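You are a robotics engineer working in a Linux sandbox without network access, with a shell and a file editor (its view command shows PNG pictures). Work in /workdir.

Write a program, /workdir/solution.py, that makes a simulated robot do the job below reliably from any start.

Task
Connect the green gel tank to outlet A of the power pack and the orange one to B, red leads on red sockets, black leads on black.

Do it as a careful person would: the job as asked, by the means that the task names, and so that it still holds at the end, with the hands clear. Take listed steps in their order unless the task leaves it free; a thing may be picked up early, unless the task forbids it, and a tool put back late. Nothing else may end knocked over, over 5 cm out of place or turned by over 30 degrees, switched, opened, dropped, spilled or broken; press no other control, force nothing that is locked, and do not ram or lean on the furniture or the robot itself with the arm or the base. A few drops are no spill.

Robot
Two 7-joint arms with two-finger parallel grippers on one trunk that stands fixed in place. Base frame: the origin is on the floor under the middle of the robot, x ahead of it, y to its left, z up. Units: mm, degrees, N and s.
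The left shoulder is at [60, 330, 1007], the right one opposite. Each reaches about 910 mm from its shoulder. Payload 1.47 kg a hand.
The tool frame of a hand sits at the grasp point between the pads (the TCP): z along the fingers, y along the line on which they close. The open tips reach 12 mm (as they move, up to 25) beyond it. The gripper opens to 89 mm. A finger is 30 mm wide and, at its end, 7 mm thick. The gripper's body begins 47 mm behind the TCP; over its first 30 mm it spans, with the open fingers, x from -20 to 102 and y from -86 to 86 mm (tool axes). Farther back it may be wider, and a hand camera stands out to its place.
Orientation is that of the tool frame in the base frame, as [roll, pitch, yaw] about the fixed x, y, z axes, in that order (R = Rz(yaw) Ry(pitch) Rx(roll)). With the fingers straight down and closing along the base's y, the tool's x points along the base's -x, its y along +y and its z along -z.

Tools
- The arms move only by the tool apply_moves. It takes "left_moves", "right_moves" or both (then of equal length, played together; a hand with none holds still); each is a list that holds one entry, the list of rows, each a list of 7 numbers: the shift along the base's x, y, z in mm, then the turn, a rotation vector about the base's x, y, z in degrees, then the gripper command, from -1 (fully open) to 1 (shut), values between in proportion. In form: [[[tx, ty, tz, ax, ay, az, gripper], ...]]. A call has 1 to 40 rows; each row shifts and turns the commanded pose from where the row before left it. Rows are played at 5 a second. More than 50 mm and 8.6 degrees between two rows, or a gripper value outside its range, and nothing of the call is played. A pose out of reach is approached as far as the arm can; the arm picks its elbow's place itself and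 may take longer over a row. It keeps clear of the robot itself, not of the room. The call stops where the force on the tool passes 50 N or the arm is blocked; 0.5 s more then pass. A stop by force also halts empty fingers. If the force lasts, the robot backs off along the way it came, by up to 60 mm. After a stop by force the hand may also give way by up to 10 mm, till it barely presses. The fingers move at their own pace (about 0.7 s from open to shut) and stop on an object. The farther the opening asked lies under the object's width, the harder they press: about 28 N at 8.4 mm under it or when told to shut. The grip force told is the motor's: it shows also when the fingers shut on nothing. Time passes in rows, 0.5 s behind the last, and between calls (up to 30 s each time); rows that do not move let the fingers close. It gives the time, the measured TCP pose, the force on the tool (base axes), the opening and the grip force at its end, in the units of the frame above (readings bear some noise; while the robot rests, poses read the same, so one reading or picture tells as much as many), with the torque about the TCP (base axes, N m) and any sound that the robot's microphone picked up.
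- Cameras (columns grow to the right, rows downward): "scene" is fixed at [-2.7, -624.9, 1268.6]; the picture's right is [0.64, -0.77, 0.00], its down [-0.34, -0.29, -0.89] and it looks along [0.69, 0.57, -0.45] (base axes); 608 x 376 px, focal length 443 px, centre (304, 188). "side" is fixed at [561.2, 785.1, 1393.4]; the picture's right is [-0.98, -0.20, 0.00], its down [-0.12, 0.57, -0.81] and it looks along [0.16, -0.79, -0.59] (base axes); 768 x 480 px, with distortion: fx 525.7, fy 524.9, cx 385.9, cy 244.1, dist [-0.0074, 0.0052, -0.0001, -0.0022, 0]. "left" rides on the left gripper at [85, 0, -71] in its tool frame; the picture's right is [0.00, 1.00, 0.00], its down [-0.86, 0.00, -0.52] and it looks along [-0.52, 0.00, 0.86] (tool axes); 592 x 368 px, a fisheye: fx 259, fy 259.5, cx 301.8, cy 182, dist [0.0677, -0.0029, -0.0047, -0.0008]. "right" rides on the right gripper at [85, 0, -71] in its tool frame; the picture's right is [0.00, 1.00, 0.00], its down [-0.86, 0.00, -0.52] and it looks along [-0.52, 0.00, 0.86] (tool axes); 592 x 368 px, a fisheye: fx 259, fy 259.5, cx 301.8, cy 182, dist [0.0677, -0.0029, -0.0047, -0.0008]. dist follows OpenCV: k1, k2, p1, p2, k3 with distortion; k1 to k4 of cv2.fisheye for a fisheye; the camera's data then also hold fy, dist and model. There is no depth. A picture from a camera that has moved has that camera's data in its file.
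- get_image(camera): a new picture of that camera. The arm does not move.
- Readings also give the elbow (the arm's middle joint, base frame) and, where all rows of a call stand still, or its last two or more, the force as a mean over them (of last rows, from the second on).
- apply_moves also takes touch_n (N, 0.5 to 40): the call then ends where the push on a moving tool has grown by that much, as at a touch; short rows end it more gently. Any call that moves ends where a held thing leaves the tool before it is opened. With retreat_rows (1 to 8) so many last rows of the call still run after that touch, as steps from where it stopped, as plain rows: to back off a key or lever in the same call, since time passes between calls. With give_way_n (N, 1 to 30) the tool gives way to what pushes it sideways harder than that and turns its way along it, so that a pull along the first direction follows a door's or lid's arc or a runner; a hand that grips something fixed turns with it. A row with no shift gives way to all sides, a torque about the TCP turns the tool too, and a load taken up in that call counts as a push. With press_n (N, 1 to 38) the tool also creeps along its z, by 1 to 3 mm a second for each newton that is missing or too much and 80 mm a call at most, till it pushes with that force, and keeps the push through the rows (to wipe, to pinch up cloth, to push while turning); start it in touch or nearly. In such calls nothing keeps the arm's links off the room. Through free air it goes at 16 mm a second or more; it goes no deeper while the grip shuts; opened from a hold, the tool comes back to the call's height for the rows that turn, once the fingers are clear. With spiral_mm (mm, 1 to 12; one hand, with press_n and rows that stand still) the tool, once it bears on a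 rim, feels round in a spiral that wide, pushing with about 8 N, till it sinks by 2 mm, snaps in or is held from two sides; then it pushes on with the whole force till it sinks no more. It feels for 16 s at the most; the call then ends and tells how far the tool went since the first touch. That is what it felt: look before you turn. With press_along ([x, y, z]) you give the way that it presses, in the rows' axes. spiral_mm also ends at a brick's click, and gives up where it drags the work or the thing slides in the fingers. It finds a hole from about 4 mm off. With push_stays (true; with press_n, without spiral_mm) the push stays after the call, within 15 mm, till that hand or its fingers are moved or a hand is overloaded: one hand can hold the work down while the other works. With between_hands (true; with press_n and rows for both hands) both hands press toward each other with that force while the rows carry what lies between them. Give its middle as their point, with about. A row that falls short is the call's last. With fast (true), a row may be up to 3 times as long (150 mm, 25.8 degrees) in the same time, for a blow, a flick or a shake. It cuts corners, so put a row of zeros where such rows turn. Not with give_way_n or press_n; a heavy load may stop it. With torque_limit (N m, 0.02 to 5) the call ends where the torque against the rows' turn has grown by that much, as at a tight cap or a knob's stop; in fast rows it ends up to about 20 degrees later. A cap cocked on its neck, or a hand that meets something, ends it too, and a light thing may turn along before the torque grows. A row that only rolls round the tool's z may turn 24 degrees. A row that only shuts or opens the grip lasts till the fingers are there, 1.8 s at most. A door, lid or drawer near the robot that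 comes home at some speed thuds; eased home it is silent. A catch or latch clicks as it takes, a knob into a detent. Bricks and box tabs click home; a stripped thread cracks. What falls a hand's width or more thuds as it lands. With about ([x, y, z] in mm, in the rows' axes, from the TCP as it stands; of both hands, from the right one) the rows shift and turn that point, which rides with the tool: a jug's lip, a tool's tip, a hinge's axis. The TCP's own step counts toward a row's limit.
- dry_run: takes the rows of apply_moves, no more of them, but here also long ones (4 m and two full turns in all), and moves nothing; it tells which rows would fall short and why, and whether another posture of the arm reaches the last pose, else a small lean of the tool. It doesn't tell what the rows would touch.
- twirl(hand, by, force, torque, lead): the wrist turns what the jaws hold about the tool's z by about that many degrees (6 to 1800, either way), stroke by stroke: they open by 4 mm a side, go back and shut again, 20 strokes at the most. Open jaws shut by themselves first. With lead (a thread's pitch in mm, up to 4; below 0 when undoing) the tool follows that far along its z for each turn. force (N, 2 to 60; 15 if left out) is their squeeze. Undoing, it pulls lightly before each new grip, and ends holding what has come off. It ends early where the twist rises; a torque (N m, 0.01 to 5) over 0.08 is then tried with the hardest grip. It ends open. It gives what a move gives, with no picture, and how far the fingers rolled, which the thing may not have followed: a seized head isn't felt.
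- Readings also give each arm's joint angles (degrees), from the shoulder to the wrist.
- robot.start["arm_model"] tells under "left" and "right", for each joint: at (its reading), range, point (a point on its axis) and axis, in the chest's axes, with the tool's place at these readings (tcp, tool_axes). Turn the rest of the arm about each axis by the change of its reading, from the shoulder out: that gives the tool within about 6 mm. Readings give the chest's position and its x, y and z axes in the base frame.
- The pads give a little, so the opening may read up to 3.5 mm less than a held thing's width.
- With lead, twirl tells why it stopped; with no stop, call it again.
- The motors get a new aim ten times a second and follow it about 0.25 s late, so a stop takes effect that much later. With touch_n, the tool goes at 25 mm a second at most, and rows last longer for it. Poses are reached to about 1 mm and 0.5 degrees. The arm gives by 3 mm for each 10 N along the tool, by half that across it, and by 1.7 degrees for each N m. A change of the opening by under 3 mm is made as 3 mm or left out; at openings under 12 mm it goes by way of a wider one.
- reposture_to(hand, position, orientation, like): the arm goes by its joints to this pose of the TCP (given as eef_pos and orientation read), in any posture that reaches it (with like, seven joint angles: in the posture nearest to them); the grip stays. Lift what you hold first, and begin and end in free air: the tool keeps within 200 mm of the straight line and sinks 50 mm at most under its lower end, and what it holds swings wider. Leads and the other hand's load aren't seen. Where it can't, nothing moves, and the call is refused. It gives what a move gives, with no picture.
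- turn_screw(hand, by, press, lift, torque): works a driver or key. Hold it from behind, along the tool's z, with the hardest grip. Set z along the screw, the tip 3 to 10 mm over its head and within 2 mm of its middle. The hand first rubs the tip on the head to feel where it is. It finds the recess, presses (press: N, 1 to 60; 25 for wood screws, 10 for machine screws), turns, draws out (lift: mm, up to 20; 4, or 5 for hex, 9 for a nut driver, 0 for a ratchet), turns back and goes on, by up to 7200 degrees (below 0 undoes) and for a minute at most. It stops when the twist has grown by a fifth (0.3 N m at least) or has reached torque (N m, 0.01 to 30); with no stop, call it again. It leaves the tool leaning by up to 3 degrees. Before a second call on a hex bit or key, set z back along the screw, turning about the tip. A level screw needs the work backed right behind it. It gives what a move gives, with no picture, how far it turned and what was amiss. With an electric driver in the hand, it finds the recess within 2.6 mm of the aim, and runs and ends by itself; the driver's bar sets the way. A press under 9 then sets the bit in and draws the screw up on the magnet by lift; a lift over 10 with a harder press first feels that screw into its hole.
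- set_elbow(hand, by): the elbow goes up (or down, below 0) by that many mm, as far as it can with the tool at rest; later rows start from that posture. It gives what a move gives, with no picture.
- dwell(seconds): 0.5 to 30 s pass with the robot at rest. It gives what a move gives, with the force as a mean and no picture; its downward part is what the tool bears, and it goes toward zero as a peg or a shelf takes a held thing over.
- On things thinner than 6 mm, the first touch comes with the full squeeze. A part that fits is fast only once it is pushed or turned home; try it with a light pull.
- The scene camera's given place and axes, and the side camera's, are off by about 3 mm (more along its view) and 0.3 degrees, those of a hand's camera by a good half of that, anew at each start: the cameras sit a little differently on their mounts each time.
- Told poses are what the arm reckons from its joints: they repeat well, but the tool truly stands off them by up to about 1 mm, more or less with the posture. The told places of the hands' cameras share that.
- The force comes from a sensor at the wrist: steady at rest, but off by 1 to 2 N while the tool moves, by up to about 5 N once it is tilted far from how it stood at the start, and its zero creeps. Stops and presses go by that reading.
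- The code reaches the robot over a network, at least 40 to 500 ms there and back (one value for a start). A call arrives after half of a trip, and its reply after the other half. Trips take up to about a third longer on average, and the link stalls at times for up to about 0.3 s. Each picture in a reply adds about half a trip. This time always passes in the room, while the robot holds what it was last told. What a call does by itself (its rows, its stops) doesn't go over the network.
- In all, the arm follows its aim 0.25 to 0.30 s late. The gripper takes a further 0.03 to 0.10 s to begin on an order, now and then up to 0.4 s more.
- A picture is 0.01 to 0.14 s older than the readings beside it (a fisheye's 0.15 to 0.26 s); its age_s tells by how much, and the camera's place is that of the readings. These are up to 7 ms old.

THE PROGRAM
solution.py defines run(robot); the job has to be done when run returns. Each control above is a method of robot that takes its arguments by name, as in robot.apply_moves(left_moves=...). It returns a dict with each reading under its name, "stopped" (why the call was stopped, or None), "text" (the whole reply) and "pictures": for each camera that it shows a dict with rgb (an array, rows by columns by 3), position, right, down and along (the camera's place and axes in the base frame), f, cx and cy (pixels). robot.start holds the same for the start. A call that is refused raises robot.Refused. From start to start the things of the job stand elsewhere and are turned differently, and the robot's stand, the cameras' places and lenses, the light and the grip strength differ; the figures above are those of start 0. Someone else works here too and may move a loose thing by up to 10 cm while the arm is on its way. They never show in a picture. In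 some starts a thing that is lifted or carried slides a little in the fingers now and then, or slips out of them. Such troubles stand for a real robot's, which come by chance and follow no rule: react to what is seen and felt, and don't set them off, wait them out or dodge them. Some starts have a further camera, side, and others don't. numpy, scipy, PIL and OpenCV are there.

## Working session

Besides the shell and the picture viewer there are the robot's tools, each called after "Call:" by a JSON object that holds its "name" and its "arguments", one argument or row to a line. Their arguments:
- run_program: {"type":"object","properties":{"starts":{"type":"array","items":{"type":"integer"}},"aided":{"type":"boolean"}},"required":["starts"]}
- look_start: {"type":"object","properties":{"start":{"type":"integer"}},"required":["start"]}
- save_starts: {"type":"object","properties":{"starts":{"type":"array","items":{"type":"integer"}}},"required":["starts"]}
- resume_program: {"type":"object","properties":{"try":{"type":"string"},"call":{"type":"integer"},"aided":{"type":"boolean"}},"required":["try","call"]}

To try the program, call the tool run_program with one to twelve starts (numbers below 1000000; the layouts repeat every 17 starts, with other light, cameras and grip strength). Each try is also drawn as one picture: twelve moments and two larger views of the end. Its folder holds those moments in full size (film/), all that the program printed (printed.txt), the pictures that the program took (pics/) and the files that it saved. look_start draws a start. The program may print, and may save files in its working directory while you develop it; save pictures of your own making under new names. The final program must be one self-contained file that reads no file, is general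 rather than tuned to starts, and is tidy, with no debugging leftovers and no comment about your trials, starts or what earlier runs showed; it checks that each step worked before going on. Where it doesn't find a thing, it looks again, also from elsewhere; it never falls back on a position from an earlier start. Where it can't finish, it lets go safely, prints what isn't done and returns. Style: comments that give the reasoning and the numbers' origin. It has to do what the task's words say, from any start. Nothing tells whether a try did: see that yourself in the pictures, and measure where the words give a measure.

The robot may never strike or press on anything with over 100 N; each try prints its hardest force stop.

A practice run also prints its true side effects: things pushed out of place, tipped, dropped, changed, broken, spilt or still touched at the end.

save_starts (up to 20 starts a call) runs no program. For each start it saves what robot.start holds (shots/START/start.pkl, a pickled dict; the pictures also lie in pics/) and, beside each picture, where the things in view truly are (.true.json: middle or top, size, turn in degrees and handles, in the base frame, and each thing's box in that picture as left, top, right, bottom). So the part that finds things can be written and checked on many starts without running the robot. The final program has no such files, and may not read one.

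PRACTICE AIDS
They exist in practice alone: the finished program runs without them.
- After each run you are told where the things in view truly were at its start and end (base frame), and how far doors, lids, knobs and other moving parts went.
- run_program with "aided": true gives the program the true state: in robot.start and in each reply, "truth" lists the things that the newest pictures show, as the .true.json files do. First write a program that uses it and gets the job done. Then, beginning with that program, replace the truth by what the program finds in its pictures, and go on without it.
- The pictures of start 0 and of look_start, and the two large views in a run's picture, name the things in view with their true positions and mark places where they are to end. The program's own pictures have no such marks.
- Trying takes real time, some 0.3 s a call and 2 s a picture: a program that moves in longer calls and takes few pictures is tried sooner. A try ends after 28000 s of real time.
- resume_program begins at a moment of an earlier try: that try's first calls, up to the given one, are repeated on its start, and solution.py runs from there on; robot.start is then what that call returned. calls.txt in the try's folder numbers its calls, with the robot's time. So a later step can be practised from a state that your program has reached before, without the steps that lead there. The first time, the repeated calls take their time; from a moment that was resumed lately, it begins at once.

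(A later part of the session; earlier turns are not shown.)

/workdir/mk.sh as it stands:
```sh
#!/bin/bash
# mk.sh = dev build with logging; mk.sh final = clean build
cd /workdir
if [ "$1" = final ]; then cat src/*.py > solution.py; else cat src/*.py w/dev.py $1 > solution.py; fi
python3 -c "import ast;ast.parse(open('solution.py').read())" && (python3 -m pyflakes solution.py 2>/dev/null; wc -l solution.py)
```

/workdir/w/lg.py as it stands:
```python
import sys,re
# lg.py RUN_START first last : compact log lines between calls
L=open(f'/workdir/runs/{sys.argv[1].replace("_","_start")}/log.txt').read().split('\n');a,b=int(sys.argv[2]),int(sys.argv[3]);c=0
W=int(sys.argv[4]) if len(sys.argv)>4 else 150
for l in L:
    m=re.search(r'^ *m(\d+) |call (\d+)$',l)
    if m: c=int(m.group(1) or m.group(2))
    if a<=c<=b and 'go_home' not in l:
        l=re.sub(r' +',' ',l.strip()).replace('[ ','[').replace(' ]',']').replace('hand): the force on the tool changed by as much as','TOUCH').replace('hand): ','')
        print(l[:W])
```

```bash
cd /workdir && sed -n 381,730p src/50_worker.py
```

```text
            if abs(hand.tcp - over_post(0))[2] > 6:
                raise Trouble('the fingers did not come down beside the post')
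            hand.go((hand.tcp + 2 * UP, None))
            hand.grip(0)
            if not 21 < hand.read('gripper_width') < 31:        # a post is 26 mm wide
                raise Trouble('the fingers shut on no post')
            turn = 10 * owner.hand.side * toward(owner.lengthwise)
            lever = hand.tcp - owner.beside(0, -FEET_ASIDE, 0)
            # The arm gives 5 mm under its share of the tank's weight.
            step = np.r_[Rotation.from_rotvec(turn, degrees=True).apply(lever) - lever + 5 * UP, turn] / 8
            hand.play([step] * 8)
            try:
                yield
            finally:
                hand.play([-step] * 8)
        finally:
            hand.grip(44)
            hand.go((hand.tcp - 70 * hand.axes[:, 2], None), step=15)
            hand.opening = JAWS
            self.go_home()

    def unhook(self):
        """Pulls the lead away, low and aslant, while the other hand holds the tank's foot off it."""
        hand, angles = self.hand, (self.lengthwise - 40 * self.hand.side, 0, 0)
        # Half a lead comes taut 200 mm from the foot; 90 more draw its bend out from under the tank.
        hand.haul((self.beside(-45, 180, 50), angles))
        with self.helper.tipping(self):
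            hand.haul((self.beside(-110, 245, 50), None))

    def lift_off(self):
        """Lifts the plug with some give toward its cable, and frees a lead that runs to the tank."""
        hand, bench = self.hand, self.bench
        abreast = (hand.tcp - self.tank.at) @ self.outward > 75
        # A lead of 470 mm lies in a U, so it runs on straight for half of that.
        leg = bench.level(hand.tcp, 0) + np.outer(range(0, 240, 10), toward(hand.angles[0]))
        if not (abreast and abs(hand.angles[0]) < 45 and bench.clearance(leg) < 20):
            # Elsewhere than abreast of the tank it goes high enough to clear the seated plugs.
            hand.haul((hand.within_reach(self.lifted(110 if abreast else 170) + 30 * X, hand.angles), None))
        elif not self.draw_out():
            self.unhook()
            if not self.draw_out():
                raise Trouble('the lead stays hooked under the tank')

    def hoist(self, ahead, aside, top):
        """Lifts the lead from beyond a corner of the tank; tells whether it came up freely.

        A lead that lies round a corner catches under the lid's rim when pulled any other way."""
        return self.hand.haul(*(self.hand.reaching(self.beside(ahead, aside, height)) for height in (200, top)))

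    def level_out(self):
        """Pitches down before any roll is undone, or the wrist would flip on the forearm's line."""
        heading, pitch, roll = self.hand.angles
        return heading, min(pitch, 20), roll

    def come_over(self, socket):
        """Takes a fresh look at the tank from beside it and goes over the post; False if caught."""
        hand, roll = self.hand, -self.TANK_ROLL * self.hand.side

        def near(angles):
            at = self.plugging_pose(socket, 70)[0] + 110 * self.outward
            return hand.within_reach(self.bench.level(at, 180), angles), angles

        if hand.angles[1] > 50 and not hand.haul(near(hand.angles), near(self.level_out())) \
                or not hand.haul(near(self.WATCHING)):
            return False
        self.bench.track_tank(hand.look(), socket.tank)
        for pose in (*(near((0, pitch, roll)) for pitch in (20, 50, 80)), self.plugging_pose(socket, 70)):
            if not hand.haul(pose):
                return False
            hand.raise_elbow()
        return True

    def carry_to_tank(self, socket):
        for corner in (None, (170, 85), (100, 170)):
            if (not corner or self.hoist(*corner, 260)) and self.come_over(socket):
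                return
            self.hand.go((None, self.level_out()))
        raise Trouble('the lead stays caught')

    def carry_to_pack(self, socket):
        """Lifts the lead until it hangs free, from each corner in turn, and brings it across.

        A lead that is linked with the other one never hangs free, so a second round stays low."""
        hand, level = self.hand, self.bench.level
        for top, corner in product((370, 260), ((120, 130), (150, -70), (30, -120), (-150, 130))):
            front = self.beside(-90, 75, top - 30)
            if self.hoist(*corner, top) and hand.haul((front, (0, 0, 0))):
                break
            # Toward the post the cable goes slack.
            hand.go((level((3 * hand.tcp + self.tank.at) / 4, 210), None), step=15)
        else:
            raise Trouble('the lead stays caught')
        at, angles = self.plugging_pose(socket, 55)
        if not hand.haul((front - 20 * UP, (angles[0] * 0.75, 0, 0)),
                         (hand.within_reach(level(at, 190), angles), angles)):
            raise Trouble('the lead caught on the way to the pack')

    def approach(self, socket):
        """Comes to hover before the socket; gives the view from there and the hole in it."""
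        hand, bench = self.hand, self.bench
        for attempt in range(3):
            if socket.on_pack:
                self.helper.watch_pack()
            elif attempt and not self.come_over(socket):
                break
            # At the pack the hand comes down farther out, so the slack falls before the face.
            at, angles = self.plugging_pose(socket, self.HOVER + 20 * socket.on_pack)
            hand.go(([*at[:2], hand.tcp[2]], angles), step=20)
            if not hand.feel(at, newtons=4, step=10):
                found = self.aim(socket, bench.mouth(socket)[0])
                if found:
                    return found
            hand.go((bench.level(hand.tcp, 170), None), step=15)
        raise Trouble('the socket was not found')

    def view_with_pin(self, inward):
        """A view in which the pin's tip is found; backing off changes what lies behind it.

        The cable's pull may have tipped the plug in the jaws: 10 deg show as a shift of 13 mm."""
        hand = self.hand
        for _ in range(3):
            view = hand.look()
            if self.see_tip(view, 16):
                return view
            hand.go((hand.tcp - 6 * inward, None))
        raise Trouble('the pin is not seen between the fingers')

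    def aim(self, socket, guess):
        """Hovers before a hole until it is seen straight ahead; gives that view and the hole.

        The gap between the fingers shows only 5 mm to each side, so the hand sweeps sideways."""
        hand, inward = self.hand, self.bench.mouth(socket)[1]
        square = tool_axes(hand.angles)
        for hole in guess + np.outer((0, 7, -7, 14, -14), square[:, 1]):
            for _ in range(3):
                at = hole - self.HOVER * inward - square @ hand.tip
                if norm(at - hand.tcp) > 2:
                    hand.go((at, None), step=6)
                view = self.view_with_pin(inward)
                score, seen, colour = find_hole(view, hole, inward)
                if score < 0.1 or colour != socket.colour:
                    break
                if norm(seen - hole) < 5:
                    return view, seen
                hole = seen
        return None

    # ------------------------------------------------------------------------------ plugging in

    def hold_pack(self):
        """Presses the pack down and forward: alone it slides at 12 N, less than a plug takes.

        The hand leans back toward its own side, behind the middle, to leave room for the other."""
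        hand, bench = self.hand, self.bench
        angles, back = (-55 * hand.side, 40, 0), toward(bench.pack.heading)
        at = bench.level(bench.pack.at + 20 * back, PACK_TOP) - tool_axes(angles) @ self.HEEL
        hand.opening = 0
        self.rest = None
        hand.go((at + 120 * UP, angles), (at + 30 * UP, None))
        self.rest = hand.wrench
        if not hand.feel(at - 10 * UP, step=3):
            raise Trouble('the top of the pack was not felt')
        # An arm that has given by 35 mm counts as blocked, which limits the push far out.
        push = -32 * UP - 12 * back
        push *= min(1, 30 / norm(hand.compliance()[:3, :3] @ push))
        for share in (0.5, 1):
            hand.bear(share * push, self.HEEL, self.rest)
        hand.press(push, push_stays=True)

    def release_pack(self):
        hand = self.hand
        if self.rest is not None:
            hand.unload(self.HEEL, self.rest)
        hand.opening = JAWS
        self.go_home()

    def depth(self, hole, inward):
        return (self.hand.tcp + self.hand.axes @ self.hand.tip - hole) @ inward

    def enter(self, view, hole, inward):
        """Brings the pin 4 mm into its socket; gives the hole and the wrench in free air."""
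        hand = self.hand
        hand.link.snapped = False
        square = tool_axes(hand.angles)

        def before(point, gap):
            return point - gap * inward - square @ hand.tip

        # A touch 6 mm beside the hole tells how far the face is, which one picture cannot.
        beside = hole + 6 * square[:, 1]
        hand.go((before(beside, 10), None), step=8)
        if not hand.feel(before(beside, -25), newtons=2.5, step=1.5):
            raise Trouble('the pin met no face beside the socket')
        hole = view.onto(hole, hand.tcp + hand.axes @ hand.tip, inward)
        # The joints' play shows when they turn back, so the aim is trimmed on the way in.
        hand.go((before(beside, 4), None), (before(hole, 9), None), step=4)
        for gap in (5.5, 2.5):
            hand.go((before(hole, gap), None))
        rest = hand.wrench
        hand.feel(before(hole, -5), newtons=4, step=1.5)
        # A pin that points up by 7 deg or more jams right in the mouth.
        hand.lean = min(hand.askew - 2, 8) if hand.askew > 5 else 0
        for push in (3, 5, 7):
            if self.depth(hole, inward) < 3.5:
                hand.bear(push * inward, hand.tip, rest, inward)
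        if self.depth(hole, inward) < 3.5:
            hand.press(8 * inward, spiral_mm=5)
            hand.bear(4 * inward, hand.tip, rest, inward)
        if self.depth(hole, inward) < 3.5:
            hand.unload(hand.tip, rest)
            raise Trouble('the pin missed the socket')
        return hole, rest

    def push_home(self, hole, inward, rest):
        """Pushes no harder than it takes, 4 N more at each stall, till the plug snaps in.

        Only the snap tells: a pin that jams in a pack that gives seems to go as deep."""
        hand = self.hand
        push, advance, depth = 3, 2.5, self.depth(hole, inward)
        # A socket takes a pin that is up to 3.5 deg askew.
        leans = sorted((lean for lean in range(-8, 9, 4) if abs(lean - hand.lean) > 2),
                       key=lambda lean: abs(lean - hand.askew))
        while not hand.link.snapped and push < (42 if depth > 8.8 else 24) and depth < PIN + 6:
            if hand.bear(push * inward, hand.tip, rest, advance * inward):
                break
            before, depth = depth, self.depth(hole, inward)
            if depth > before + 0.7 and (rest - hand.wrench)[:3] @ inward < push + 2:
                advance = 2.5
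            elif depth < 8.8 and push > 10 and leans:
                # The spring only begins at 10 mm; a stall before that means that the pin is askew.
                hand.lean, push, advance = leans.pop(0), 3, 0.5
            else:
                push, advance = push + 4, 0.5
        hand.unload(hand.tip, rest)
        return hand.link.snapped

    def plug_in(self, socket):
        hand, inward = self.hand, self.bench.mouth(socket)[1]
        view, hole = self.approach(socket)
        for attempt in range(2):
            try:
                hole, rest = self.enter(view, hole, inward)
                try:
                    if socket.on_pack:
                        self.helper.hold_pack()
                    if self.push_home(hole, inward, rest):
                        self.bench.seated.add(socket)
                        hand.grip(JAWS)
                        return
                finally:
                    if socket.on_pack:
                        self.helper.release_pack()
                raise Trouble('the plug did not snap in')
            except Trouble:
                if socket in self.bench.seated:
                    raise
                hand.go((hand.tcp - (self.depth(hole, inward) + self.HOVER) * inward, None), step=4)
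                found = attempt < 1 and self.aim(socket, hole)
                if not found:
                    raise
                view, hole = found

    def withdraw(self, socket):
        """Draws the open fingers straight back off the plug, then out from under its cable."""
        hand, level = self.hand, self.bench.level
        back = -hand.axes[:, 2]
        hand.go((hand.tcp + 45 * back - 4 * self.bench.mouth(socket)[1], None), step=12)
        clear = level(hand.tcp, 200) if socket.on_pack else level(hand.tcp + 80 * back, 170)
        if not hand.haul((hand.within_reach(clear, hand.angles), None)):
            raise Trouble('a lead hangs on the fingers')
        hand.raise_elbow()
        self.go_home()

    def connect(self, socket):
        """Fills one socket, starting again from the table whenever a step fails."""
        self.failed_spots = []
        for _ in range(5):
            try:
                self.pick_up(self.spot_plug(socket.colour))
                self.lift_off()
                (self.carry_to_pack if socket.on_pack else self.carry_to_tank)(socket)
                self.plug_in(socket)
                self.withdraw(socket)
            except Trouble as trouble:
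                print(f'{describe(socket)}: {trouble}')
                self.recover(socket.colour)
            if socket in self.bench.seated:
                return

    def recover(self, colour):
        """Lays down what the hand holds and clears it; a step that fails holds up no later one."""
        for _ in range(2):
            for step in (lambda: self.lay_out(colour), self.let_go, self.go_home):
                try:
                    step()
                except Trouble as trouble:
                    print(f'While clearing the {self.hand.name} hand: {trouble}')
            if self.hand.opening:
                return

    def wire_tank(self):
        """Goes through both leads twice: a plug that was hemmed in may be free the second time."""
        for colour in 2 * self.size_up():
            post, outlet = (Socket(self.tank_name, colour, on_pack) for on_pack in (False, True))
            if post not in self.bench.seated:
                self.connect(post)
            if post in self.bench.seated and outlet not in self.bench.seated:
                self.connect(outlet)


def get_ready(workers, bench):
    """Sets the hands beside the work, checks their cameras and finds the bench's things."""
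    def survey(shifts):
        for shift in shifts:
            for worker in workers:
                at, angles = worker.home_pose()
                worker.hand.go((at + shift, angles))
            names = bench.survey([worker.hand.look() for worker in workers])
            if names:
                for worker, name in zip(workers, names):
                    worker.tank_name = name
                return True
        return False

    for worker in workers:
        x, _, z = worker.hand.tcp
        worker.hand.go(([x, worker.home_pose()[0][1], z + 20], None))
    if not survey(((0, 0, 0), (60, 0, 40), (-60, 80, 40), (0, -80, 40), (0, 80, 0))):
        raise Trouble('the tanks and the pack were not all found')
    for worker in workers:
        worker.check_camera()
    survey(((0, 0, 0), (-40, 0, 20)))
    min(workers, key=lambda worker: norm(worker.hand.shoulder - bench.pack.at)).feel_height()


def run(robot):
    link, bench = Link(robot), Bench()
    workers = [Worker(Hand(link, name), bench) for name in ('left', 'right')]
    workers[0].helper, workers[1].helper = workers[::-1]
    try:
        get_ready(workers, bench)
        for worker in sorted(workers, key=lambda worker: worker.tank_name):
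            worker.wire_tank()
    except Trouble as trouble:
        print(f'Stopped: {trouble}.')
    missing = [describe(socket) for place in SOCKET_LEFT for on_pack in (False, True)
               if (socket := Socket(*place, on_pack)) not in bench.seated]
    print('Not done: ' + '; '.join(missing) + '.' if missing else 'All eight plugs are in.')
```

```bash
cd /workdir && ls; ls runs 2>/dev/null | tail -30; cat w/vm.py; cat w/dev.py; cat w/res2.py; cat w/ev.py
```

```text
mk.sh
pics
runs
shots
solution.py
src
start0
w
023_start68002
024_start102001
024_start102002
024_start102003
024_start102005
024_start102006
024_start102009
024_start102010
024_start102011
024_start102012
024_start102016
024_start119001
024_start119002
025_start102002
026_start102012
027_start119002
028_start119002
029_start119001
030_start102010
031_start119001
032_start136000
032_start136001
032_start136002
032_start136003
032_start136004
032_start136007
032_start136009
032_start136010
032_start136012
032_start136014
import sys,pickle,glob,cv2,numpy as np
sys.path.insert(0,'/workdir/w')
from mont import mont
# vm.py cols scale RUN_START:n,n,...
ims=[]
for a in sys.argv[3:]:
    r,ns=a.split(':');d='/workdir/runs/'+r.replace('_','_start');F=[f for f in sorted(glob.glob(d+'/pics/*.png'),key=lambda f:int(f.split('/')[-1].split('_')[0])) if not f.split('/')[-1].startswith('000') and ('left' in f or 'right' in f)]
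    for n in ns.split(','):
        im=cv2.imread(F[int(n)-1]);cv2.putText(im,f'{r} v{n}',(5,15),0,0.5,(0,255,255),1);ims.append(im)
mont(ims,'/workdir/w/m.png',int(sys.argv[1]),float(sys.argv[2]),1.2)


# ======== development logging (never in the final build) ========
import pickle as _pk, time as _time, traceback as _tb, base64 as _b64
np.set_printoptions(precision=1, suppress=True, linewidth=250)
_log = open('log.txt', 'w', buffering=1)
_S = {'n': 0, 'calls': 0, 'truth': None, 'depth': 0, 'views': [], 'states': {}, 'W': []}
def _f(x):
    if isinstance(x, (Hand,)): return x.name
    if isinstance(x, (Worker,)): return x.hand.name
    if isinstance(x, (Bench,)): return ''
    if isinstance(x, View): return 'v%d' % x.n
    if isinstance(x, (float, np.floating)): return '%.2f' % x
    if isinstance(x, np.ndarray): return str(x).replace('  ', ' ')
    if isinstance(x, (tuple, list)): return '(' + ' '.join(_f(y) for y in x) + ')'
    return str(x)
def _w(*a): _log.write(' ' * _S['depth'] + ' '.join(_f(x) for x in a) + '\n')
def _plain(x):
    if isinstance(x, (np.ndarray, np.generic)): return ('A', x.tolist())
    if isinstance(x, tuple) and hasattr(x, '_fields'): return ('N', type(x).__name__, [_plain(y) for y in x])
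    if isinstance(x, dict): return ('D', {k: _plain(v) for k, v in x.items()})
    if isinstance(x, (tuple, list, set)): return ('L', type(x).__name__, [_plain(y) for y in x])
    return ('V', x)
def _back(x):
    if x[0] == 'A': return np.array(x[1]) if isinstance(x[1], list) else x[1]
    if x[0] == 'N': return globals()[x[1]](*[_back(y) for y in x[2]])
    if x[0] == 'D': return {k: _back(v) for k, v in x[1].items()}
    if x[0] == 'L': return {'tuple': tuple, 'list': list, 'set': set}[x[1]](_back(y) for y in x[2])
    return x[1]
def _state(w):
    W = sorted([w, w.helper], key=lambda w: w.hand.name)
    keep = lambda o, skip: {k: v for k, v in vars(o).items() if k not in skip}
    _S['states'][_S['calls']] = _plain(dict(bench=keep(w.bench, ()), hands=[keep(w.hand, ('link',)) for w in W], workers=[keep(w, ('hand', 'bench', 'helper')) for w in W]))
    _pk.dump(_S['states'], open('states.pkl', 'wb'))
def _restore(robot, st):
    st = _back(st); link = Link(robot); bench = Bench(); vars(bench).update(st['bench']); W = []
    for h, w in zip(st['hands'], st['workers']):
        hand = Hand.__new__(Hand); vars(hand).update(h); hand.link = link
        k = Worker(hand, bench); vars(k).update(w); W.append(k)
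    W[0].helper, W[1].helper = W[::-1]
    return W, bench
def _wrap(owner, name, enter=False):
    fn = getattr(owner, name) if owner else globals()[name]
    def g(*a, **k):
        if enter:
            _w('>', name, *a, 'call', _S['calls']); _S['depth'] += 1
            if isinstance(a[0], Worker): _state(a[0])
        try:
            r = fn(*a, **k)
        except Exception as e:
            if not getattr(e, 'seen', 0):
                e.seen = 1; _w('!!', name, repr(e), 'at', _S['calls'], '' if isinstance(e, Trouble) else _tb.format_exc())
            raise
        finally:
            if enter: _S['depth'] -= 1
        if not enter:
            if not (name == 'find_plugs' and len(a) > 3 and a[2] == (70, 70)): _w('=', name, *a, '->', r)
        elif r is not None: _w('<', name, r)
        return r
    if owner: setattr(owner, name, g)
    else: globals()[name] = g
for _n in [n for n in list(globals()) if n.startswith('find_')] + ['fit_plug']: _wrap(None, _n)
for _n in 'wire_tank size_up draw_out unhook lift_off shift_tank come_over hoist lay_out let_go straddle connect pick_up spot_plug close_look grasp carry_to_tank carry_to_pack approach hold_pack release_pack enter push_home put_down withdraw recover feel_height lanes tug regrip free_spot inspect rescue'.split():
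    if hasattr(Worker, _n): _wrap(Worker, _n, True)
_re = Hand.raise_elbow
def _r2(self):
    a = self.read('elbow'); n = _S['calls']; _re(self)
    if n != _S['calls']: _w('e%d' % _S['calls'], a, self.read('elbow'), self.tcp, np.round(self.read('joint angles')).astype(int), self.link.reply['stopped'])
Hand.raise_elbow = _r2
_wrap(Hand, 'unwind'); _wrap(Hand, 'haul'); _wrap(Worker, 'bare_spot')
_play, _look = Hand.play, Hand.look
def _p(self, steps, **o):
    r = _play(self, steps, **o); L = self.link.reply; ot = 'right' if self.name == 'left' else 'left'; F = np.array(L[ot + '_wrist_force'])
    _w('m%d' % _S['calls'], self.name[0], 't%.0f' % L['t'], len(steps), self.tcp, 'F', self.wrench[:3], 'w', '%.1f' % self.read('gripper_width'), *(['O', F, np.array(L[ot + '_eef_pos'])] if norm(F) > 12 else []), 'J', np.round(self.read('joint angles')).astype(int), *[k for k in o if k in ('spiral_mm', 'push_stays')], 'lean%d' % self.lean if self.lean else '', 'TOUCH' if 'changed by' in (L['stopped'] or '') else (L['stopped'] or '')[:120], L.get('heard') or '')
    return r
def _l(self):
    v = _look(self); _S['n'] += 1; v.n = _S['n']
    _S['views'].append(dict(n=v.n, hand=self.name, mount=self.mount, shift=self.camera_shift, width=float(self.read('gripper_width')), truth=_S['truth'], tip=self.tip, call=_S['calls']))
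    _pk.dump(_S['views'], open('views.pkl', 'wb'))
    T = _S['truth'] or []
    _w('v%d' % v.n, self.name, *[(t['name'][0], np.array(t['centre']).astype(int), int(t['yaw']), int(t['tilt'])) for t in T if 'plug' in t['name'] and norm(t['centre'] - v.tcp) < 420])
    if self.holds_plug():
        P = [t for t in T if 'plug' in t['name']]
        if P:
            t = min(P, key=lambda t: norm(t['centre'] - v.tcp)); _w('  held truth centre in tool', v.tool.T @ (t['centre'] - v.tcp), 'tilt', t['tilt'])
    return v
Hand.play, Hand.look = _p, _l
class _R:
    def __init__(s, r): s.r = r; s.start = r.start; s.Refused = r.Refused
    def __getattr__(s, n):
        def g(**k):
            _S['calls'] += 1; r = getattr(s.r, n)(**k)
            if n == 'get_image': _S['truth'] = r.pop('truth', None)
            else: r.pop('truth', None)
            return r
        return g
_run = run
def run(robot):
    t = _time.time()
    try: _run(_R(robot))
    except Exception: _w(_tb.format_exc()); print(_tb.format_exc()[-600:])
    _w('real', _time.time() - t)
# res2.py RUN_START CALL 'code' [RUN_START CALL 'code' ...] -> one dev build for several resumes, chosen by the robot's time
import sys,pickle,subprocess
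A=sys.argv[1:];out="\ndef _run(robot):\n    t = robot.start['t']\n"
for r,c,code in zip(A[::3],A[1::3],A[2::3]):
    d='/workdir/runs/'+r.replace('_','_start');st=pickle.load(open(d+'/states.pkl','rb'))[int(c)]
    t=[float(l.split()[1]) for l in open(d+'/calls.txt') if l.split()[0]==c][0]
    code='\n'.join('        '+l for l in code.split('\n'))
    out+=f"    if abs(t - {t}) < 0.7:\n        _S['calls'] = {c}\n        W, bench = _restore(robot, {st!r})\n{code}\n        return\n"
open('/workdir/w/extra.py','w').write(out+"    print('no state for', t)\n")
subprocess.run(['/workdir/mk.sh','w/extra.py'])
import sys,re
# ev.py RUN_START... : steps and troubles with call numbers
for r in sys.argv[1:]:
    out=[]
    for l in open(f'/workdir/runs/{r.replace("_","_start")}/log.txt'):
        m=re.search(r'> connect \w+ \((\w)\w+ (\w)\w+ (\w+)\) call (\d+)',l)
        if m: out.append(f"|{m[1]}{m[2]}{'P' if m[3]=='True' else 'T'}@{m[4]}")
        m=re.search(r"!! (\w+) \w+\(.(.{0,28}).* at (\d+)",l)
        if m: out.append(f'{m[1]}:{m[2]}@{m[3]};')
        if 'spiral_mm' in l: out.append('spiral@'+l.split()[0])
        m=re.search(r'> (tug|regrip|rescue) .*call (\d+)',l)
        if m: out.append(m[1]+'@'+m[2])
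        if l.startswith('real'): out.append(l.strip())
    print(r,' '.join(out))
```

```bash
cd /workdir && for s in 136012 136002 136007 136014; do echo == $s; python3 w/ev.py 032_$s | cut -c1-170 | head -70; done
```

```text
== 136012
032_136012 |gbT@22 |gbP@69 |grT@122 spiral@m154 |grP@165 grasp:there is no room for the fin@170; grasp:there is no room for the fin@184; grasp:there is no room for the fi
== 136002
032_136002 |grT@21 |grP@65 |gbT@119 spiral@m153 |gbP@170 |obT@247 DROP:dropped at [ 735 -307  924]"@268; haul:the plug has slipped out')@271; |obP@324 grasp:there is no r
== 136007
032_136007 |grT@22 |grP@67 |gbT@138 DROP:dropped at [711 382 920]")@154; haul:the plug has slipped out')@157; |gbP@208 grasp:there is no room for the fin@213; grasp:there
== 136014
032_136014 |grT@22 |grP@86 DROP:dropped at [ 571  235 1061]"@122; haul:the plug has slipped out')@125; close_look:the plug is not where it was@138; close_look:the plug is
```

```bash
cd /workdir && for s in 136012 136002 136007 136014; do echo == $s; grep -nE "^ *(v[0-9]+ |> (connect|pick_up)|!!)" runs/032_start$s/log.txt | cut -c1-120 | awk '/no room/{c++} {print} c>=1{exit}' | tail -9; done; ls runs/032_start136012 runs/032_start136012/film; cat w/dv.py; cat w/mont.py
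```

```text
== 136012
311:    v24 left (r [591 241 746] 89 90) (r [670 316 786] -119 90) (b [740 165 835] -125 0) (b [629 40 780] 96 90)
322:    v25 left (r [589 229 747] -101 83) (r [580 292 899] -130 70) (b [740 165 835] -125 0) (b [629 40 780] 96 90)
337:   v26 left (r [589 226 746] -93 90) (r [593 165 877] 148 1) (b [740 165 835] -125 0) (b [629 40 780] 96 90)
369: > connect left (green red True) call 165
371:   v27 left (r [589 227 746] -94 90) (r [590 165 835] 147 0) (b [740 165 835] -124 0) (b [629 40 780] 96 90)
376:  > pick_up left ([594.2 225.5 746.1] -6.73 red 0.81 0.04 0) call 166
379:    v28 left (r [589 227 746] -94 90) (r [590 165 835] 147 0) (b [740 165 835] -124 0) (b [629 40 780] 96 90)
382:    v29 left (r [589 227 746] -94 90) (r [590 165 835] 147 0) (b [740 165 835] -124 0) (b [629 40 780] 96 90)
386:    !! grasp Trouble('there is no room for the fingers at the plug') at 170 
== 136002
648: > connect right (orange black True) call 324
650:   v46 right (b [ 676 -262 746] -75 90) (b [ 741 -185 834] -38 1) (r [ 588 -416 746] -121 90) (r [ 565 -455 746] -12
657:   v47 right (b [ 676 -262 746] -75 90) (b [ 741 -185 834] -38 1) (r [ 588 -416 746] -121 90) (r [ 565 -455 746] -12
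664:   v48 right (b [ 676 -262 746] -75 90) (b [ 741 -185 834] -38 1) (r [ 588 -416 746] -121 90) (r [ 565 -455 746] -12
671:   v49 right (r [596 155 835] -153 0) (r [637 10 780] 93 90) (b [637 52 780] 90 91) (b [ 676 -262 746] -75 90) (b [ 
676:  > pick_up right ([ 677.8 -261.  746.1] 13.49 black 0.92 0.01 0) call 331
679:    v50 right (r [637 10 780] 93 90) (b [637 52 780] 90 91) (b [ 676 -262 746] -75 90) (b [ 741 -185 834] -38 1) (r 
682:    v51 right (r [637 10 780] 93 90) (b [ 676 -262 746] -75 90) (b [ 741 -185 834] -38 1) (r [ 588 -416 746] -121 90
686:    !! grasp Trouble('there is no room for the fingers at the plug') at 335 
== 136007
382:    v30 left (r [572 257 834] -138 0) (r [641 99 780] 89 90) (b [620 471 786] -99 90) (b [666 329 746] -46 90)
393:    v31 left (r [572 257 834] -138 0) (r [641 99 780] 89 90) (b [709 380 900] -89 70) (b [673 319 746] 104 90)
410:   v32 left (r [572 257 834] -138 0) (r [641 99 780] 89 90) (b [721 256 875] -142 1) (b [670 318 746] 84 90)
444: > connect left (green black True) call 208
446:   v33 left (r [572 257 834] -138 0) (r [641 99 780] 89 90) (b [722 255 834] -142 0) (b [670 320 746] 84 90)
451:  > pick_up left ([670.8 317.7 746.2] -9.53 black 0.82 0.05 0) call 209
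454:    v34 left (r [572 257 834] -138 0) (r [641 99 780] 89 90) (b [722 255 834] -142 0) (b [670 320 746] 84 90)
457:    v35 left (r [572 257 834] -138 0) (r [641 99 780] 89 90) (b [722 255 834] -142 0) (b [670 320 746] 84 90)
461:    !! grasp Trouble('there is no room for the fingers at the plug') at 213 
== 136014
912:    v83 right (b [638 56 780] 90 90) (b [ 678 -258 746] -83 90) (b [ 752 -311 901] -86 70) (r [ 627 -411 746] -70 90
935:   v84 right (r [585 159 835] -130 0) (b [638 56 780] 90 90) (b [735 161 834] -147 0) (b [ 679 -256 746] -83 90) (b 
964: > connect right (orange black True) call 405
966:   v85 right (b [ 677 -257 746] -79 90) (b [ 760 -185 834] -22 0) (r [ 628 -411 746] -66 90) (r [ 645 -449 746] -61 
973:   v86 right (b [ 677 -257 746] -79 90) (b [ 760 -185 834] -22 0) (r [ 628 -411 746] -66 90) (r [ 645 -449 746] -61 
978:  > pick_up right ([ 676.9 -256.6 746.1] 13.67 black 0.72 0.04 0) call 408
981:    v87 right (b [638 56 780] 90 90) (b [ 677 -257 746] -79 90) (b [ 760 -185 834] -22 0) (r [ 628 -411 746] -66 90)
984:    v88 right (b [ 677 -257 746] -79 90) (b [ 760 -185 834] -22 0) (r [ 628 -411 746] -66 90) (r [ 645 -449 746] -61
988:    !! grasp Trouble('there is no room for the fingers at the plug') at 412 
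runs/032_start136012:
calls.txt
film
film.png
log.txt
pics
printed.txt
solution.py
states.pkl
views.pkl

runs/032_start136012/film:
00_0s.png
01_68s.png
02_104s.png
03_165s.png
04_241s.png
05_374s.png
06_527s.png
07_792s.png
08_940s.png
09_1161s.png
10_1361s.png
11_1619s.png
import sys,pickle,glob,numpy as np,cv2,time
exec(open('/workdir/src/10_head.py').read()+open('/workdir/src/20_see.py').read())
def mount_of(s,h):
    p=s['pictures'][h];R=Rotation.from_euler('xyz',s[h+'_orientation'],degrees=True).as_matrix()
    return R.T@(p['position']-np.array(s[h+'_eef_pos'])),R.T@np.column_stack([p[k] for k in('right','down','along')])
def view(f,w):
    r=pickle.load(open(f,'rb'));h=list(r['pictures'])[0];st=int(f.split('_start')[1].split('/')[0])%17
    return View(r['pictures'][h],mount_of(pickle.load(open(f'/workdir/shots/{st}/start.pkl','rb')),h),np.zeros(3),w),r['truth']
def show(ch,g=1): return np.clip(np.dstack([ch.blue,ch.green,ch.red])*g,0,255).astype(np.uint8)
import json
def views(run):
    """[(View, meta)] of a dev run such as 009_1"""
    d='/workdir/runs/'+run.replace('_','_start');M=pickle.load(open(d+'/views.pkl','rb'))
    F=[f for f in sorted(glob.glob(d+'/pics/*.png'),key=lambda f:int(f.split('/')[-1].split('_')[0])) if not f.split('/')[-1].startswith('000') and ('left' in f or 'right' in f)]
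    F=F[len(F)-len(M):]
    def get(n):
        m=M[n-1];f=F[n-1];p=json.load(open(f[:-4]+'.json'));p['rgb']=cv2.imread(f)[:,:,::-1]
        return View(p,m['mount'],m['shift'],m['width']),m
    return get,M
import sys,cv2,numpy as np
def mont(files,out,cols=2,s=1.5,gain=1.0):
    ims=[]
    for f in files:
        im=cv2.imread(f) if isinstance(f,str) else f
        im=cv2.resize(im,(int(592*s),int(368*s)),interpolation=cv2.INTER_CUBIC)
        if gain!=1: im=(255*(im/255.)**(1/gain)).astype(np.uint8)
        if isinstance(f,str): cv2.putText(im,f.split('/')[-1],(5,15),0,0.5,(0,255,255),1)
        ims.append(im)
    while len(ims)%cols: ims.append(np.zeros_like(ims[0]))
    cv2.imwrite(out,np.vstack([np.hstack(ims[i:i+cols]) for i in range(0,len(ims),cols)]))
if __name__=='__main__':
    mont(sys.argv[4:],'w/m.png',int(sys.argv[1]),float(sys.argv[2]),float(sys.argv[3]))
```

```bash
cd /workdir && python3 w/vm.py 2 1.4 032_136012:27,28 032_136002:46,50 032_136007:33,34 032_136014:85,87
```

```text
(no output)
```

View /workdir/w/m.png

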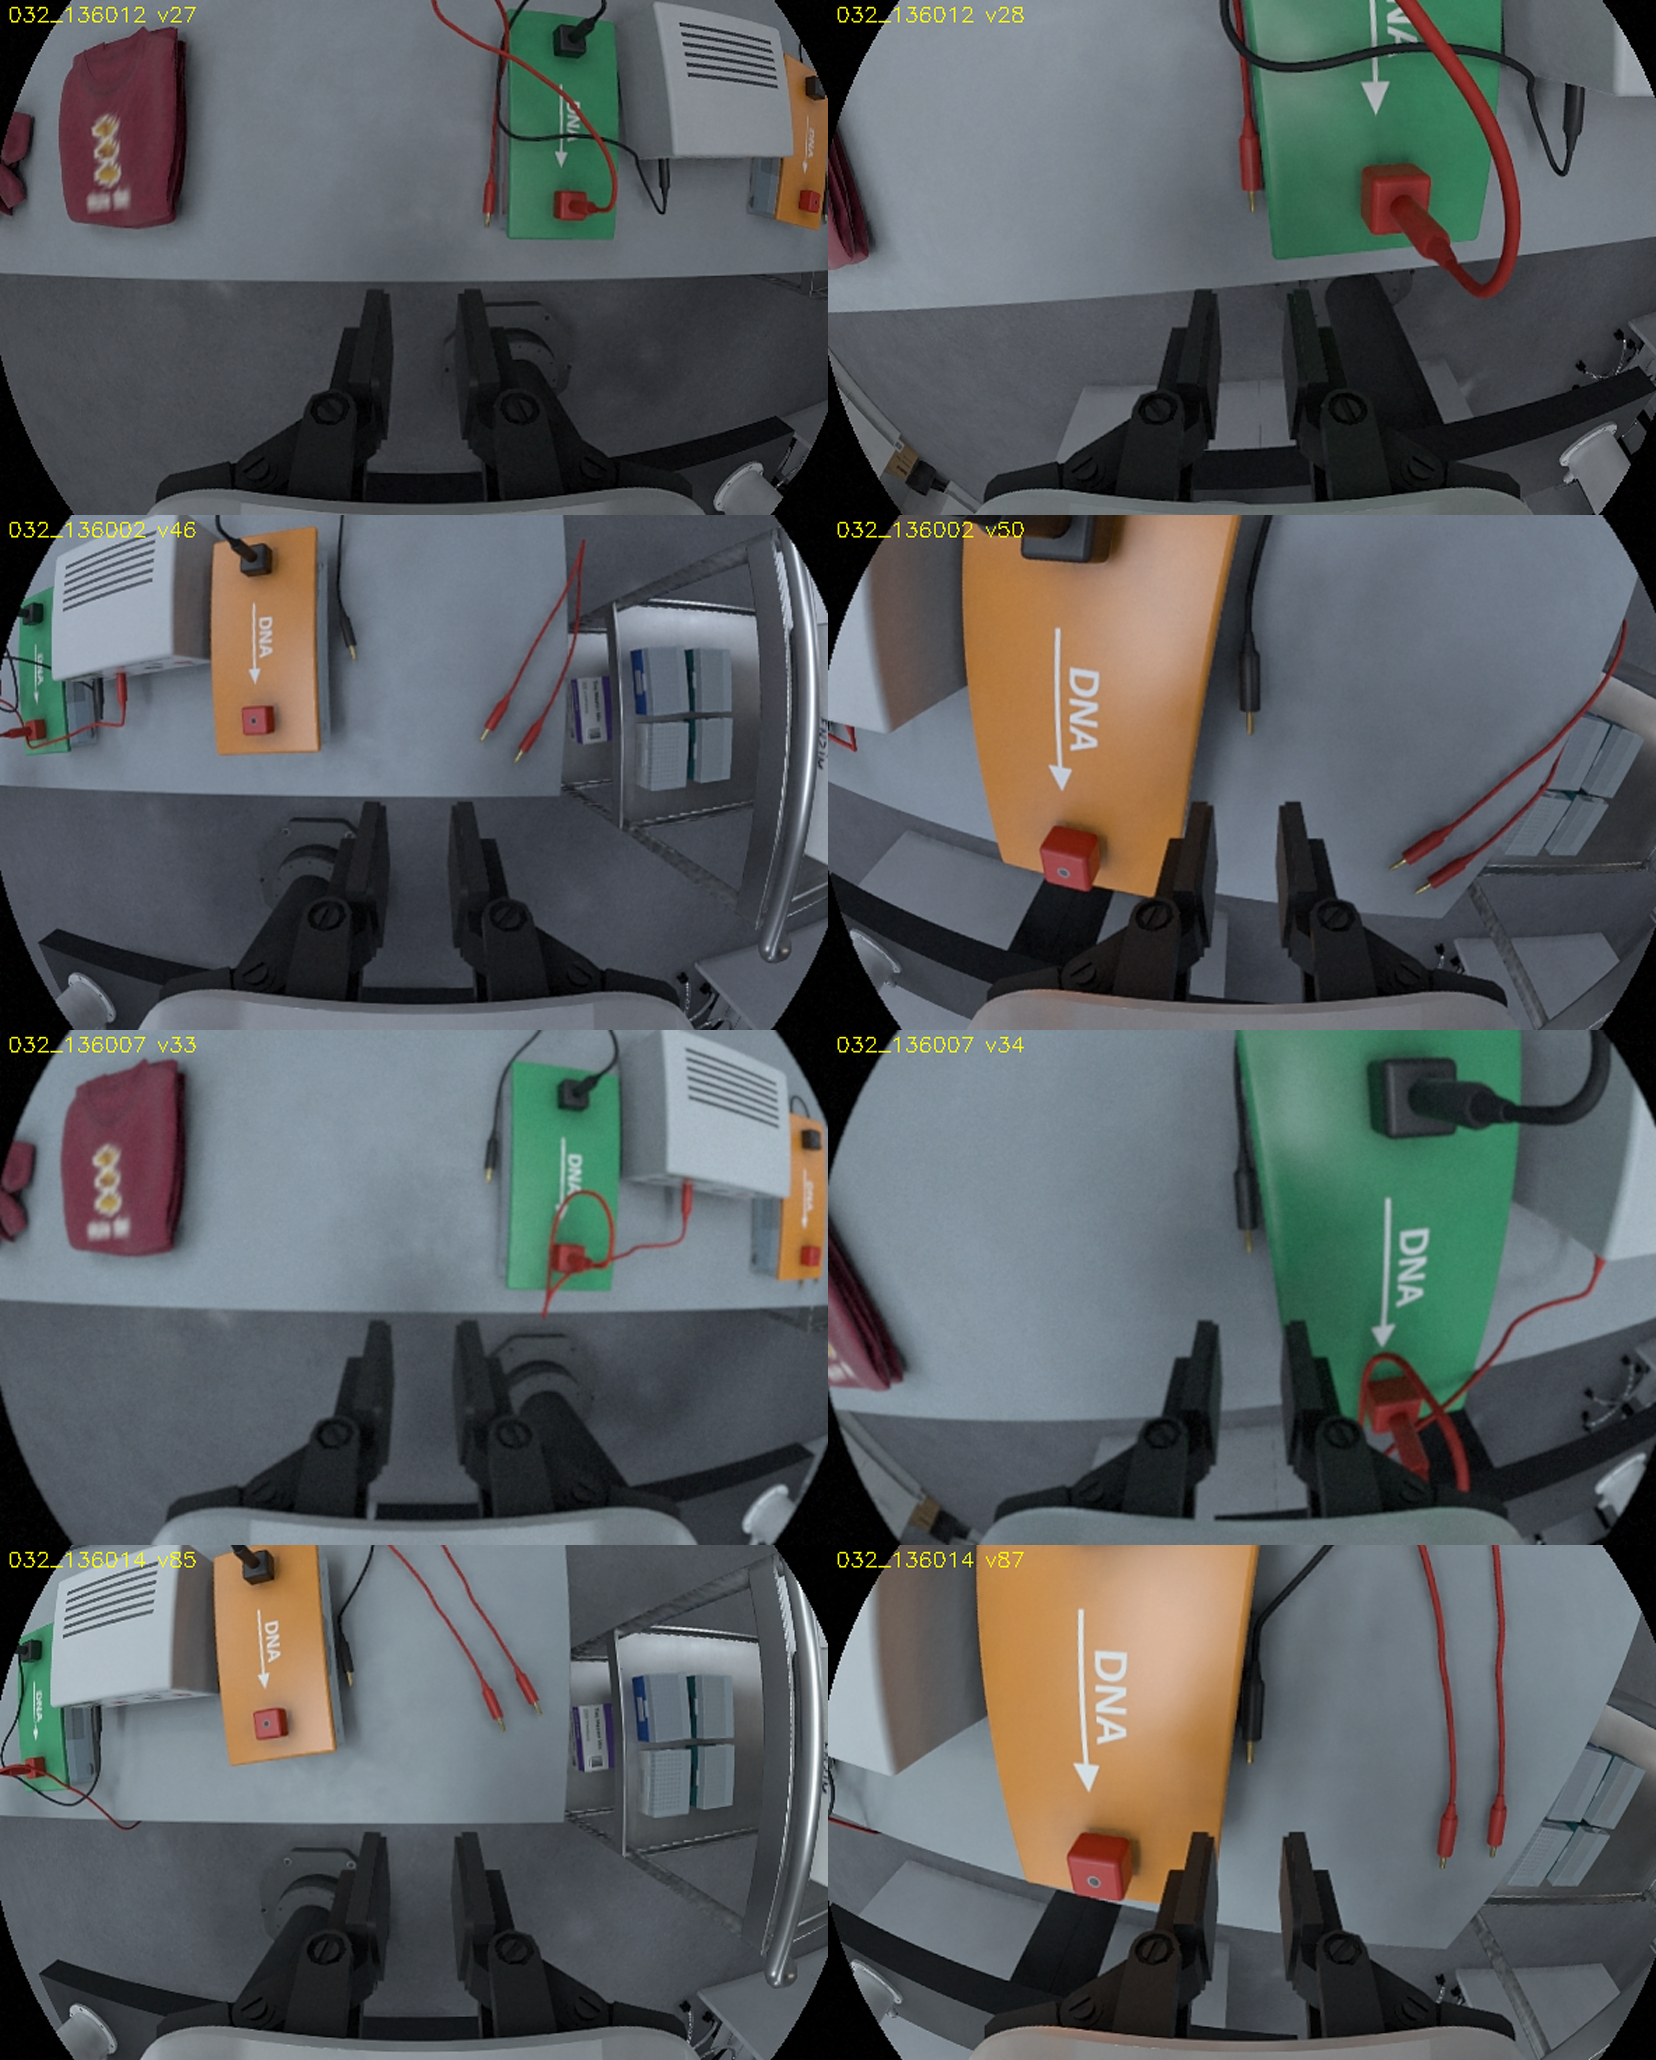

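```bash
cd /workdir && python3 w/lg.py 032_136012 118 140 330 | grep -v "^ *m" | head -40; grep -E "^ *v[0-9]+ left" runs/032_start136012/log.txt | head -24 | cut -c1-170; python3 w/vm.py 2 1.2 032_136012:7,14,21,24
```

```text
> withdraw left (green black True) call 119
= haul left ([615.4 36.2 940.1] None) -> True
> connect left (green red False) call 122
> spot_plug left red call 122
v21 left (r [591 241 746] 90 90) (r [657 324 746] -118 90) (b [740 165 835] -125 0) (b [629 40 780] 96 90)
= find_tank v21 green [667.5 165.6 802.1] (230 180) -> (0.66 ([668.5 164.7 802.1] 179.38))
= find_pack v21 [726.2 -14.5 834.1] (190 200) -> (0.67 ([727. -21.7 834.1] 5.86))
= find_plugs v21 [672.8 305.5 746.1] (260 330) -> (([661.6 323.3 746.1] -29.19 red 1.15 0.00 0) ([595.7 239.8 746.1] -1.31 red 1.07 0.00 0) ([752.3 207.7 746.1] 160.21 black 0.75 0.00 0) ([773.2 202.4 746.1] 158.29 red 0.73 0.00 0) ([799.2 190.3 746.1] -20.50 black 0.54 0.02 0))
< spot_plug ([661.6 323.3 746.1] -29.19 red 1.15 0.00 0)
> pick_up left ([661.6 323.3 746.1] -29.19 red 1.15 0.00 0) call 123
> close_look left ([661.6 323.3 746.1] -29.19 red 1.15 0.00 0) call 123
v22 left (r [591 241 746] 90 90) (r [657 324 746] -118 90) (b [740 165 835] -125 0) (b [629 40 780] 96 90)
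= find_plugs v22 [661.6 323.3 746.1] (130 130) -> (([590.6 238.3 746.1] -0.42 red 1.13 0.00 0) ([658. 323.1 746.1] -29.23 red 1.06 0.00 0) ([604.5 238.2 746.1] 178.98 red 0.50 0.00 0) ([667.9 317.2 746.1] 153.48 red 0.46 0.00 0))
v23 left (r [591 241 746] 90 90) (r [657 324 746] -118 90) (b [740 165 835] -125 0) (b [629 40 780] 96 90)
= fit_plug (v22 v23) ([658. 323.1 746.1] -29.23 red 1.06 0.00 0) -> ([659. 322.7 746.4] -29.26 red 1.06 0.00 -3.58)
< close_look ([658.9 322.7 746.1] -29.26 red 1.06 0.00 0)
> grasp left ([658.9 322.7 746.1] -29.26 red 1.06 0.00 0) call 127
> straddle left [664.6 319.6 765.1] (-29.26 0 0) call 127
v24 left (r [591 241 746] 89 90) (r [670 316 786] -119 90) (b [740 165 835] -125 0) (b [629 40 780] 96 90)
held truth centre in tool [-9. -0.4 19.9] tilt 90
= find_tip v24 [-35.5 0. 19.6] 9 -> (0.16 [-38.5 0.2 19.6] 10.00)
< grasp True
> lift_off left call 134
= haul left ([706.9 311.9 850.1] None) -> True
> carry_to_tank left (green red False) call 135
> come_over left (green red False) call 135
= haul left ([581.4 291.7 920.1] (0 20 0)) -> True
v25 left (r [589 229 747] -101 83) (r [580 292 899] -130 70) (b [740 165 835] -125 0) (b [629 40 780] 96 90)
held truth centre in tool [-9.5 -0.7 19.3] tilt 70
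= find_tank v25 green [668.5 164.7 802.1] (230 180) -> (0.58 ([667.5 164.7 802.1] 180.00))
= haul left ([580.4 290.9 920.1] (0 20 -55)) -> True
= haul left ([580.4 290.9 920.1] (0 50 -55)) -> True
= haul left ([580.4 290.9 920.1] (0 80 -55)) -> True
v1 left (r [687 270 746] -64 90) (r [667 310 746] -64 90) (b [551 249 746] -93 90) (b [554 294 746] -93 90)
v3 left (r [687 270 746] -64 90) (r [667 310 746] -64 90) (b [551 249 746] -93 90) (b [554 294 746] -93 90)
v5 left (r [687 270 746] -64 90) (r [667 310 746] -64 90) (b [551 249 746] -93 90) (b [554 294 746] -93 90)
  v8 left (r [687 270 746] -64 90) (r [667 310 746] -64 90) (b [551 249 746] -93 90) (b [554 294 746] -93 90)
   v9 left (r [687 270 746] -64 90) (r [667 310 746] -64 90) (b [551 249 746] -93 90) (b [554 294 746] -93 90)
    v10 left (r [687 270 746] -64 90) (r [667 310 746] -64 90) (b [551 249 746] -93 90) (b [554 294 746] -93 90)
    v11 left (r [687 270 746] -64 90) (r [667 310 746] -64 90) (b [551 249 746] -93 90) (b [554 294 746] -93 90)
    v12 left (r [687 270 746] -64 90) (r [667 310 746] -64 90) (b [567 259 784] -93 90) (b [554 294 746] -93 90)
    v13 left (r [687 270 746] -64 90) (r [667 310 746] -64 90) (b [730 295 897] -84 70) (b [554 296 746] -93 90)
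   v14 left (r [687 269 746] -65 88) (r [667 310 746] -64 90) (b [743 166 877] -126 0) (b [554 301 746] -92 90)
   v15 left (r [687 269 746] -65 89) (r [667 310 746] -64 90) (b [740 165 835] -126 0) (b [554 297 746] -92 90)
    v16 left (r [687 269 746] -65 89) (r [667 310 746] -64 90) (b [740 165 835] -126 0) (b [554 297 746] -92 90)
    v17 left (r [687 269 746] -65 89) (r [667 310 746] -64 90) (b [740 165 835] -126 0) (b [554 297 746] -92 90)
    v18 left (r [688 269 746] -66 89) (r [667 310 746] -64 90) (b [740 165 835] -126 0) (b [569 296 785] -92 90)
   v20 left (r [591 241 746] 90 90) (r [657 324 746] -118 90) (b [740 165 835] -125 0) (b [588 39 783] 97 90) (b [ 605 -308 746] -86 90) (b [ 608 -353 746] -86 90)
   v21 left (r [591 241 746] 90 90) (r [657 324 746] -118 90) (b [740 165 835] -125 0) (b [629 40 780] 96 90)
    v22 left (r [591 241 746] 90 90) (r [657 324 746] -118 90) (b [740 165 835] -125 0) (b [629 40 780] 96 90)
    v23 left (r [591 241 746] 90 90) (r [657 324 746] -118 90) (b [740 165 835] -125 0) (b [629 40 780] 96 90)
    v24 left (r [591 241 746] 89 90) (r [670 316 786] -119 90) (b [740 165 835] -125 0) (b [629 40 780] 96 90)
    v25 left (r [589 229 747] -101 83) (r [580 292 899] -130 70) (b [740 165 835] -125 0) (b [629 40 780] 96 90)
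   v26 left (r [589 226 746] -93 90) (r [593 165 877] 148 1) (b [740 165 835] -125 0) (b [629 40 780] 96 90)
   v27 left (r [589 227 746] -94 90) (r [590 165 835] 147 0) (b [740 165 835] -124 0) (b [629 40 780] 96 90)
    v28 left (r [589 227 746] -94 90) (r [590 165 835] 147 0) (b [740 165 835] -124 0) (b [629 40 780] 96 90)
    v29 left (r [589 227 746] -94 90) (r [590 165 835] 147 0) (b [740 165 835] -124 0) (b [629 40 780] 96 90)
```

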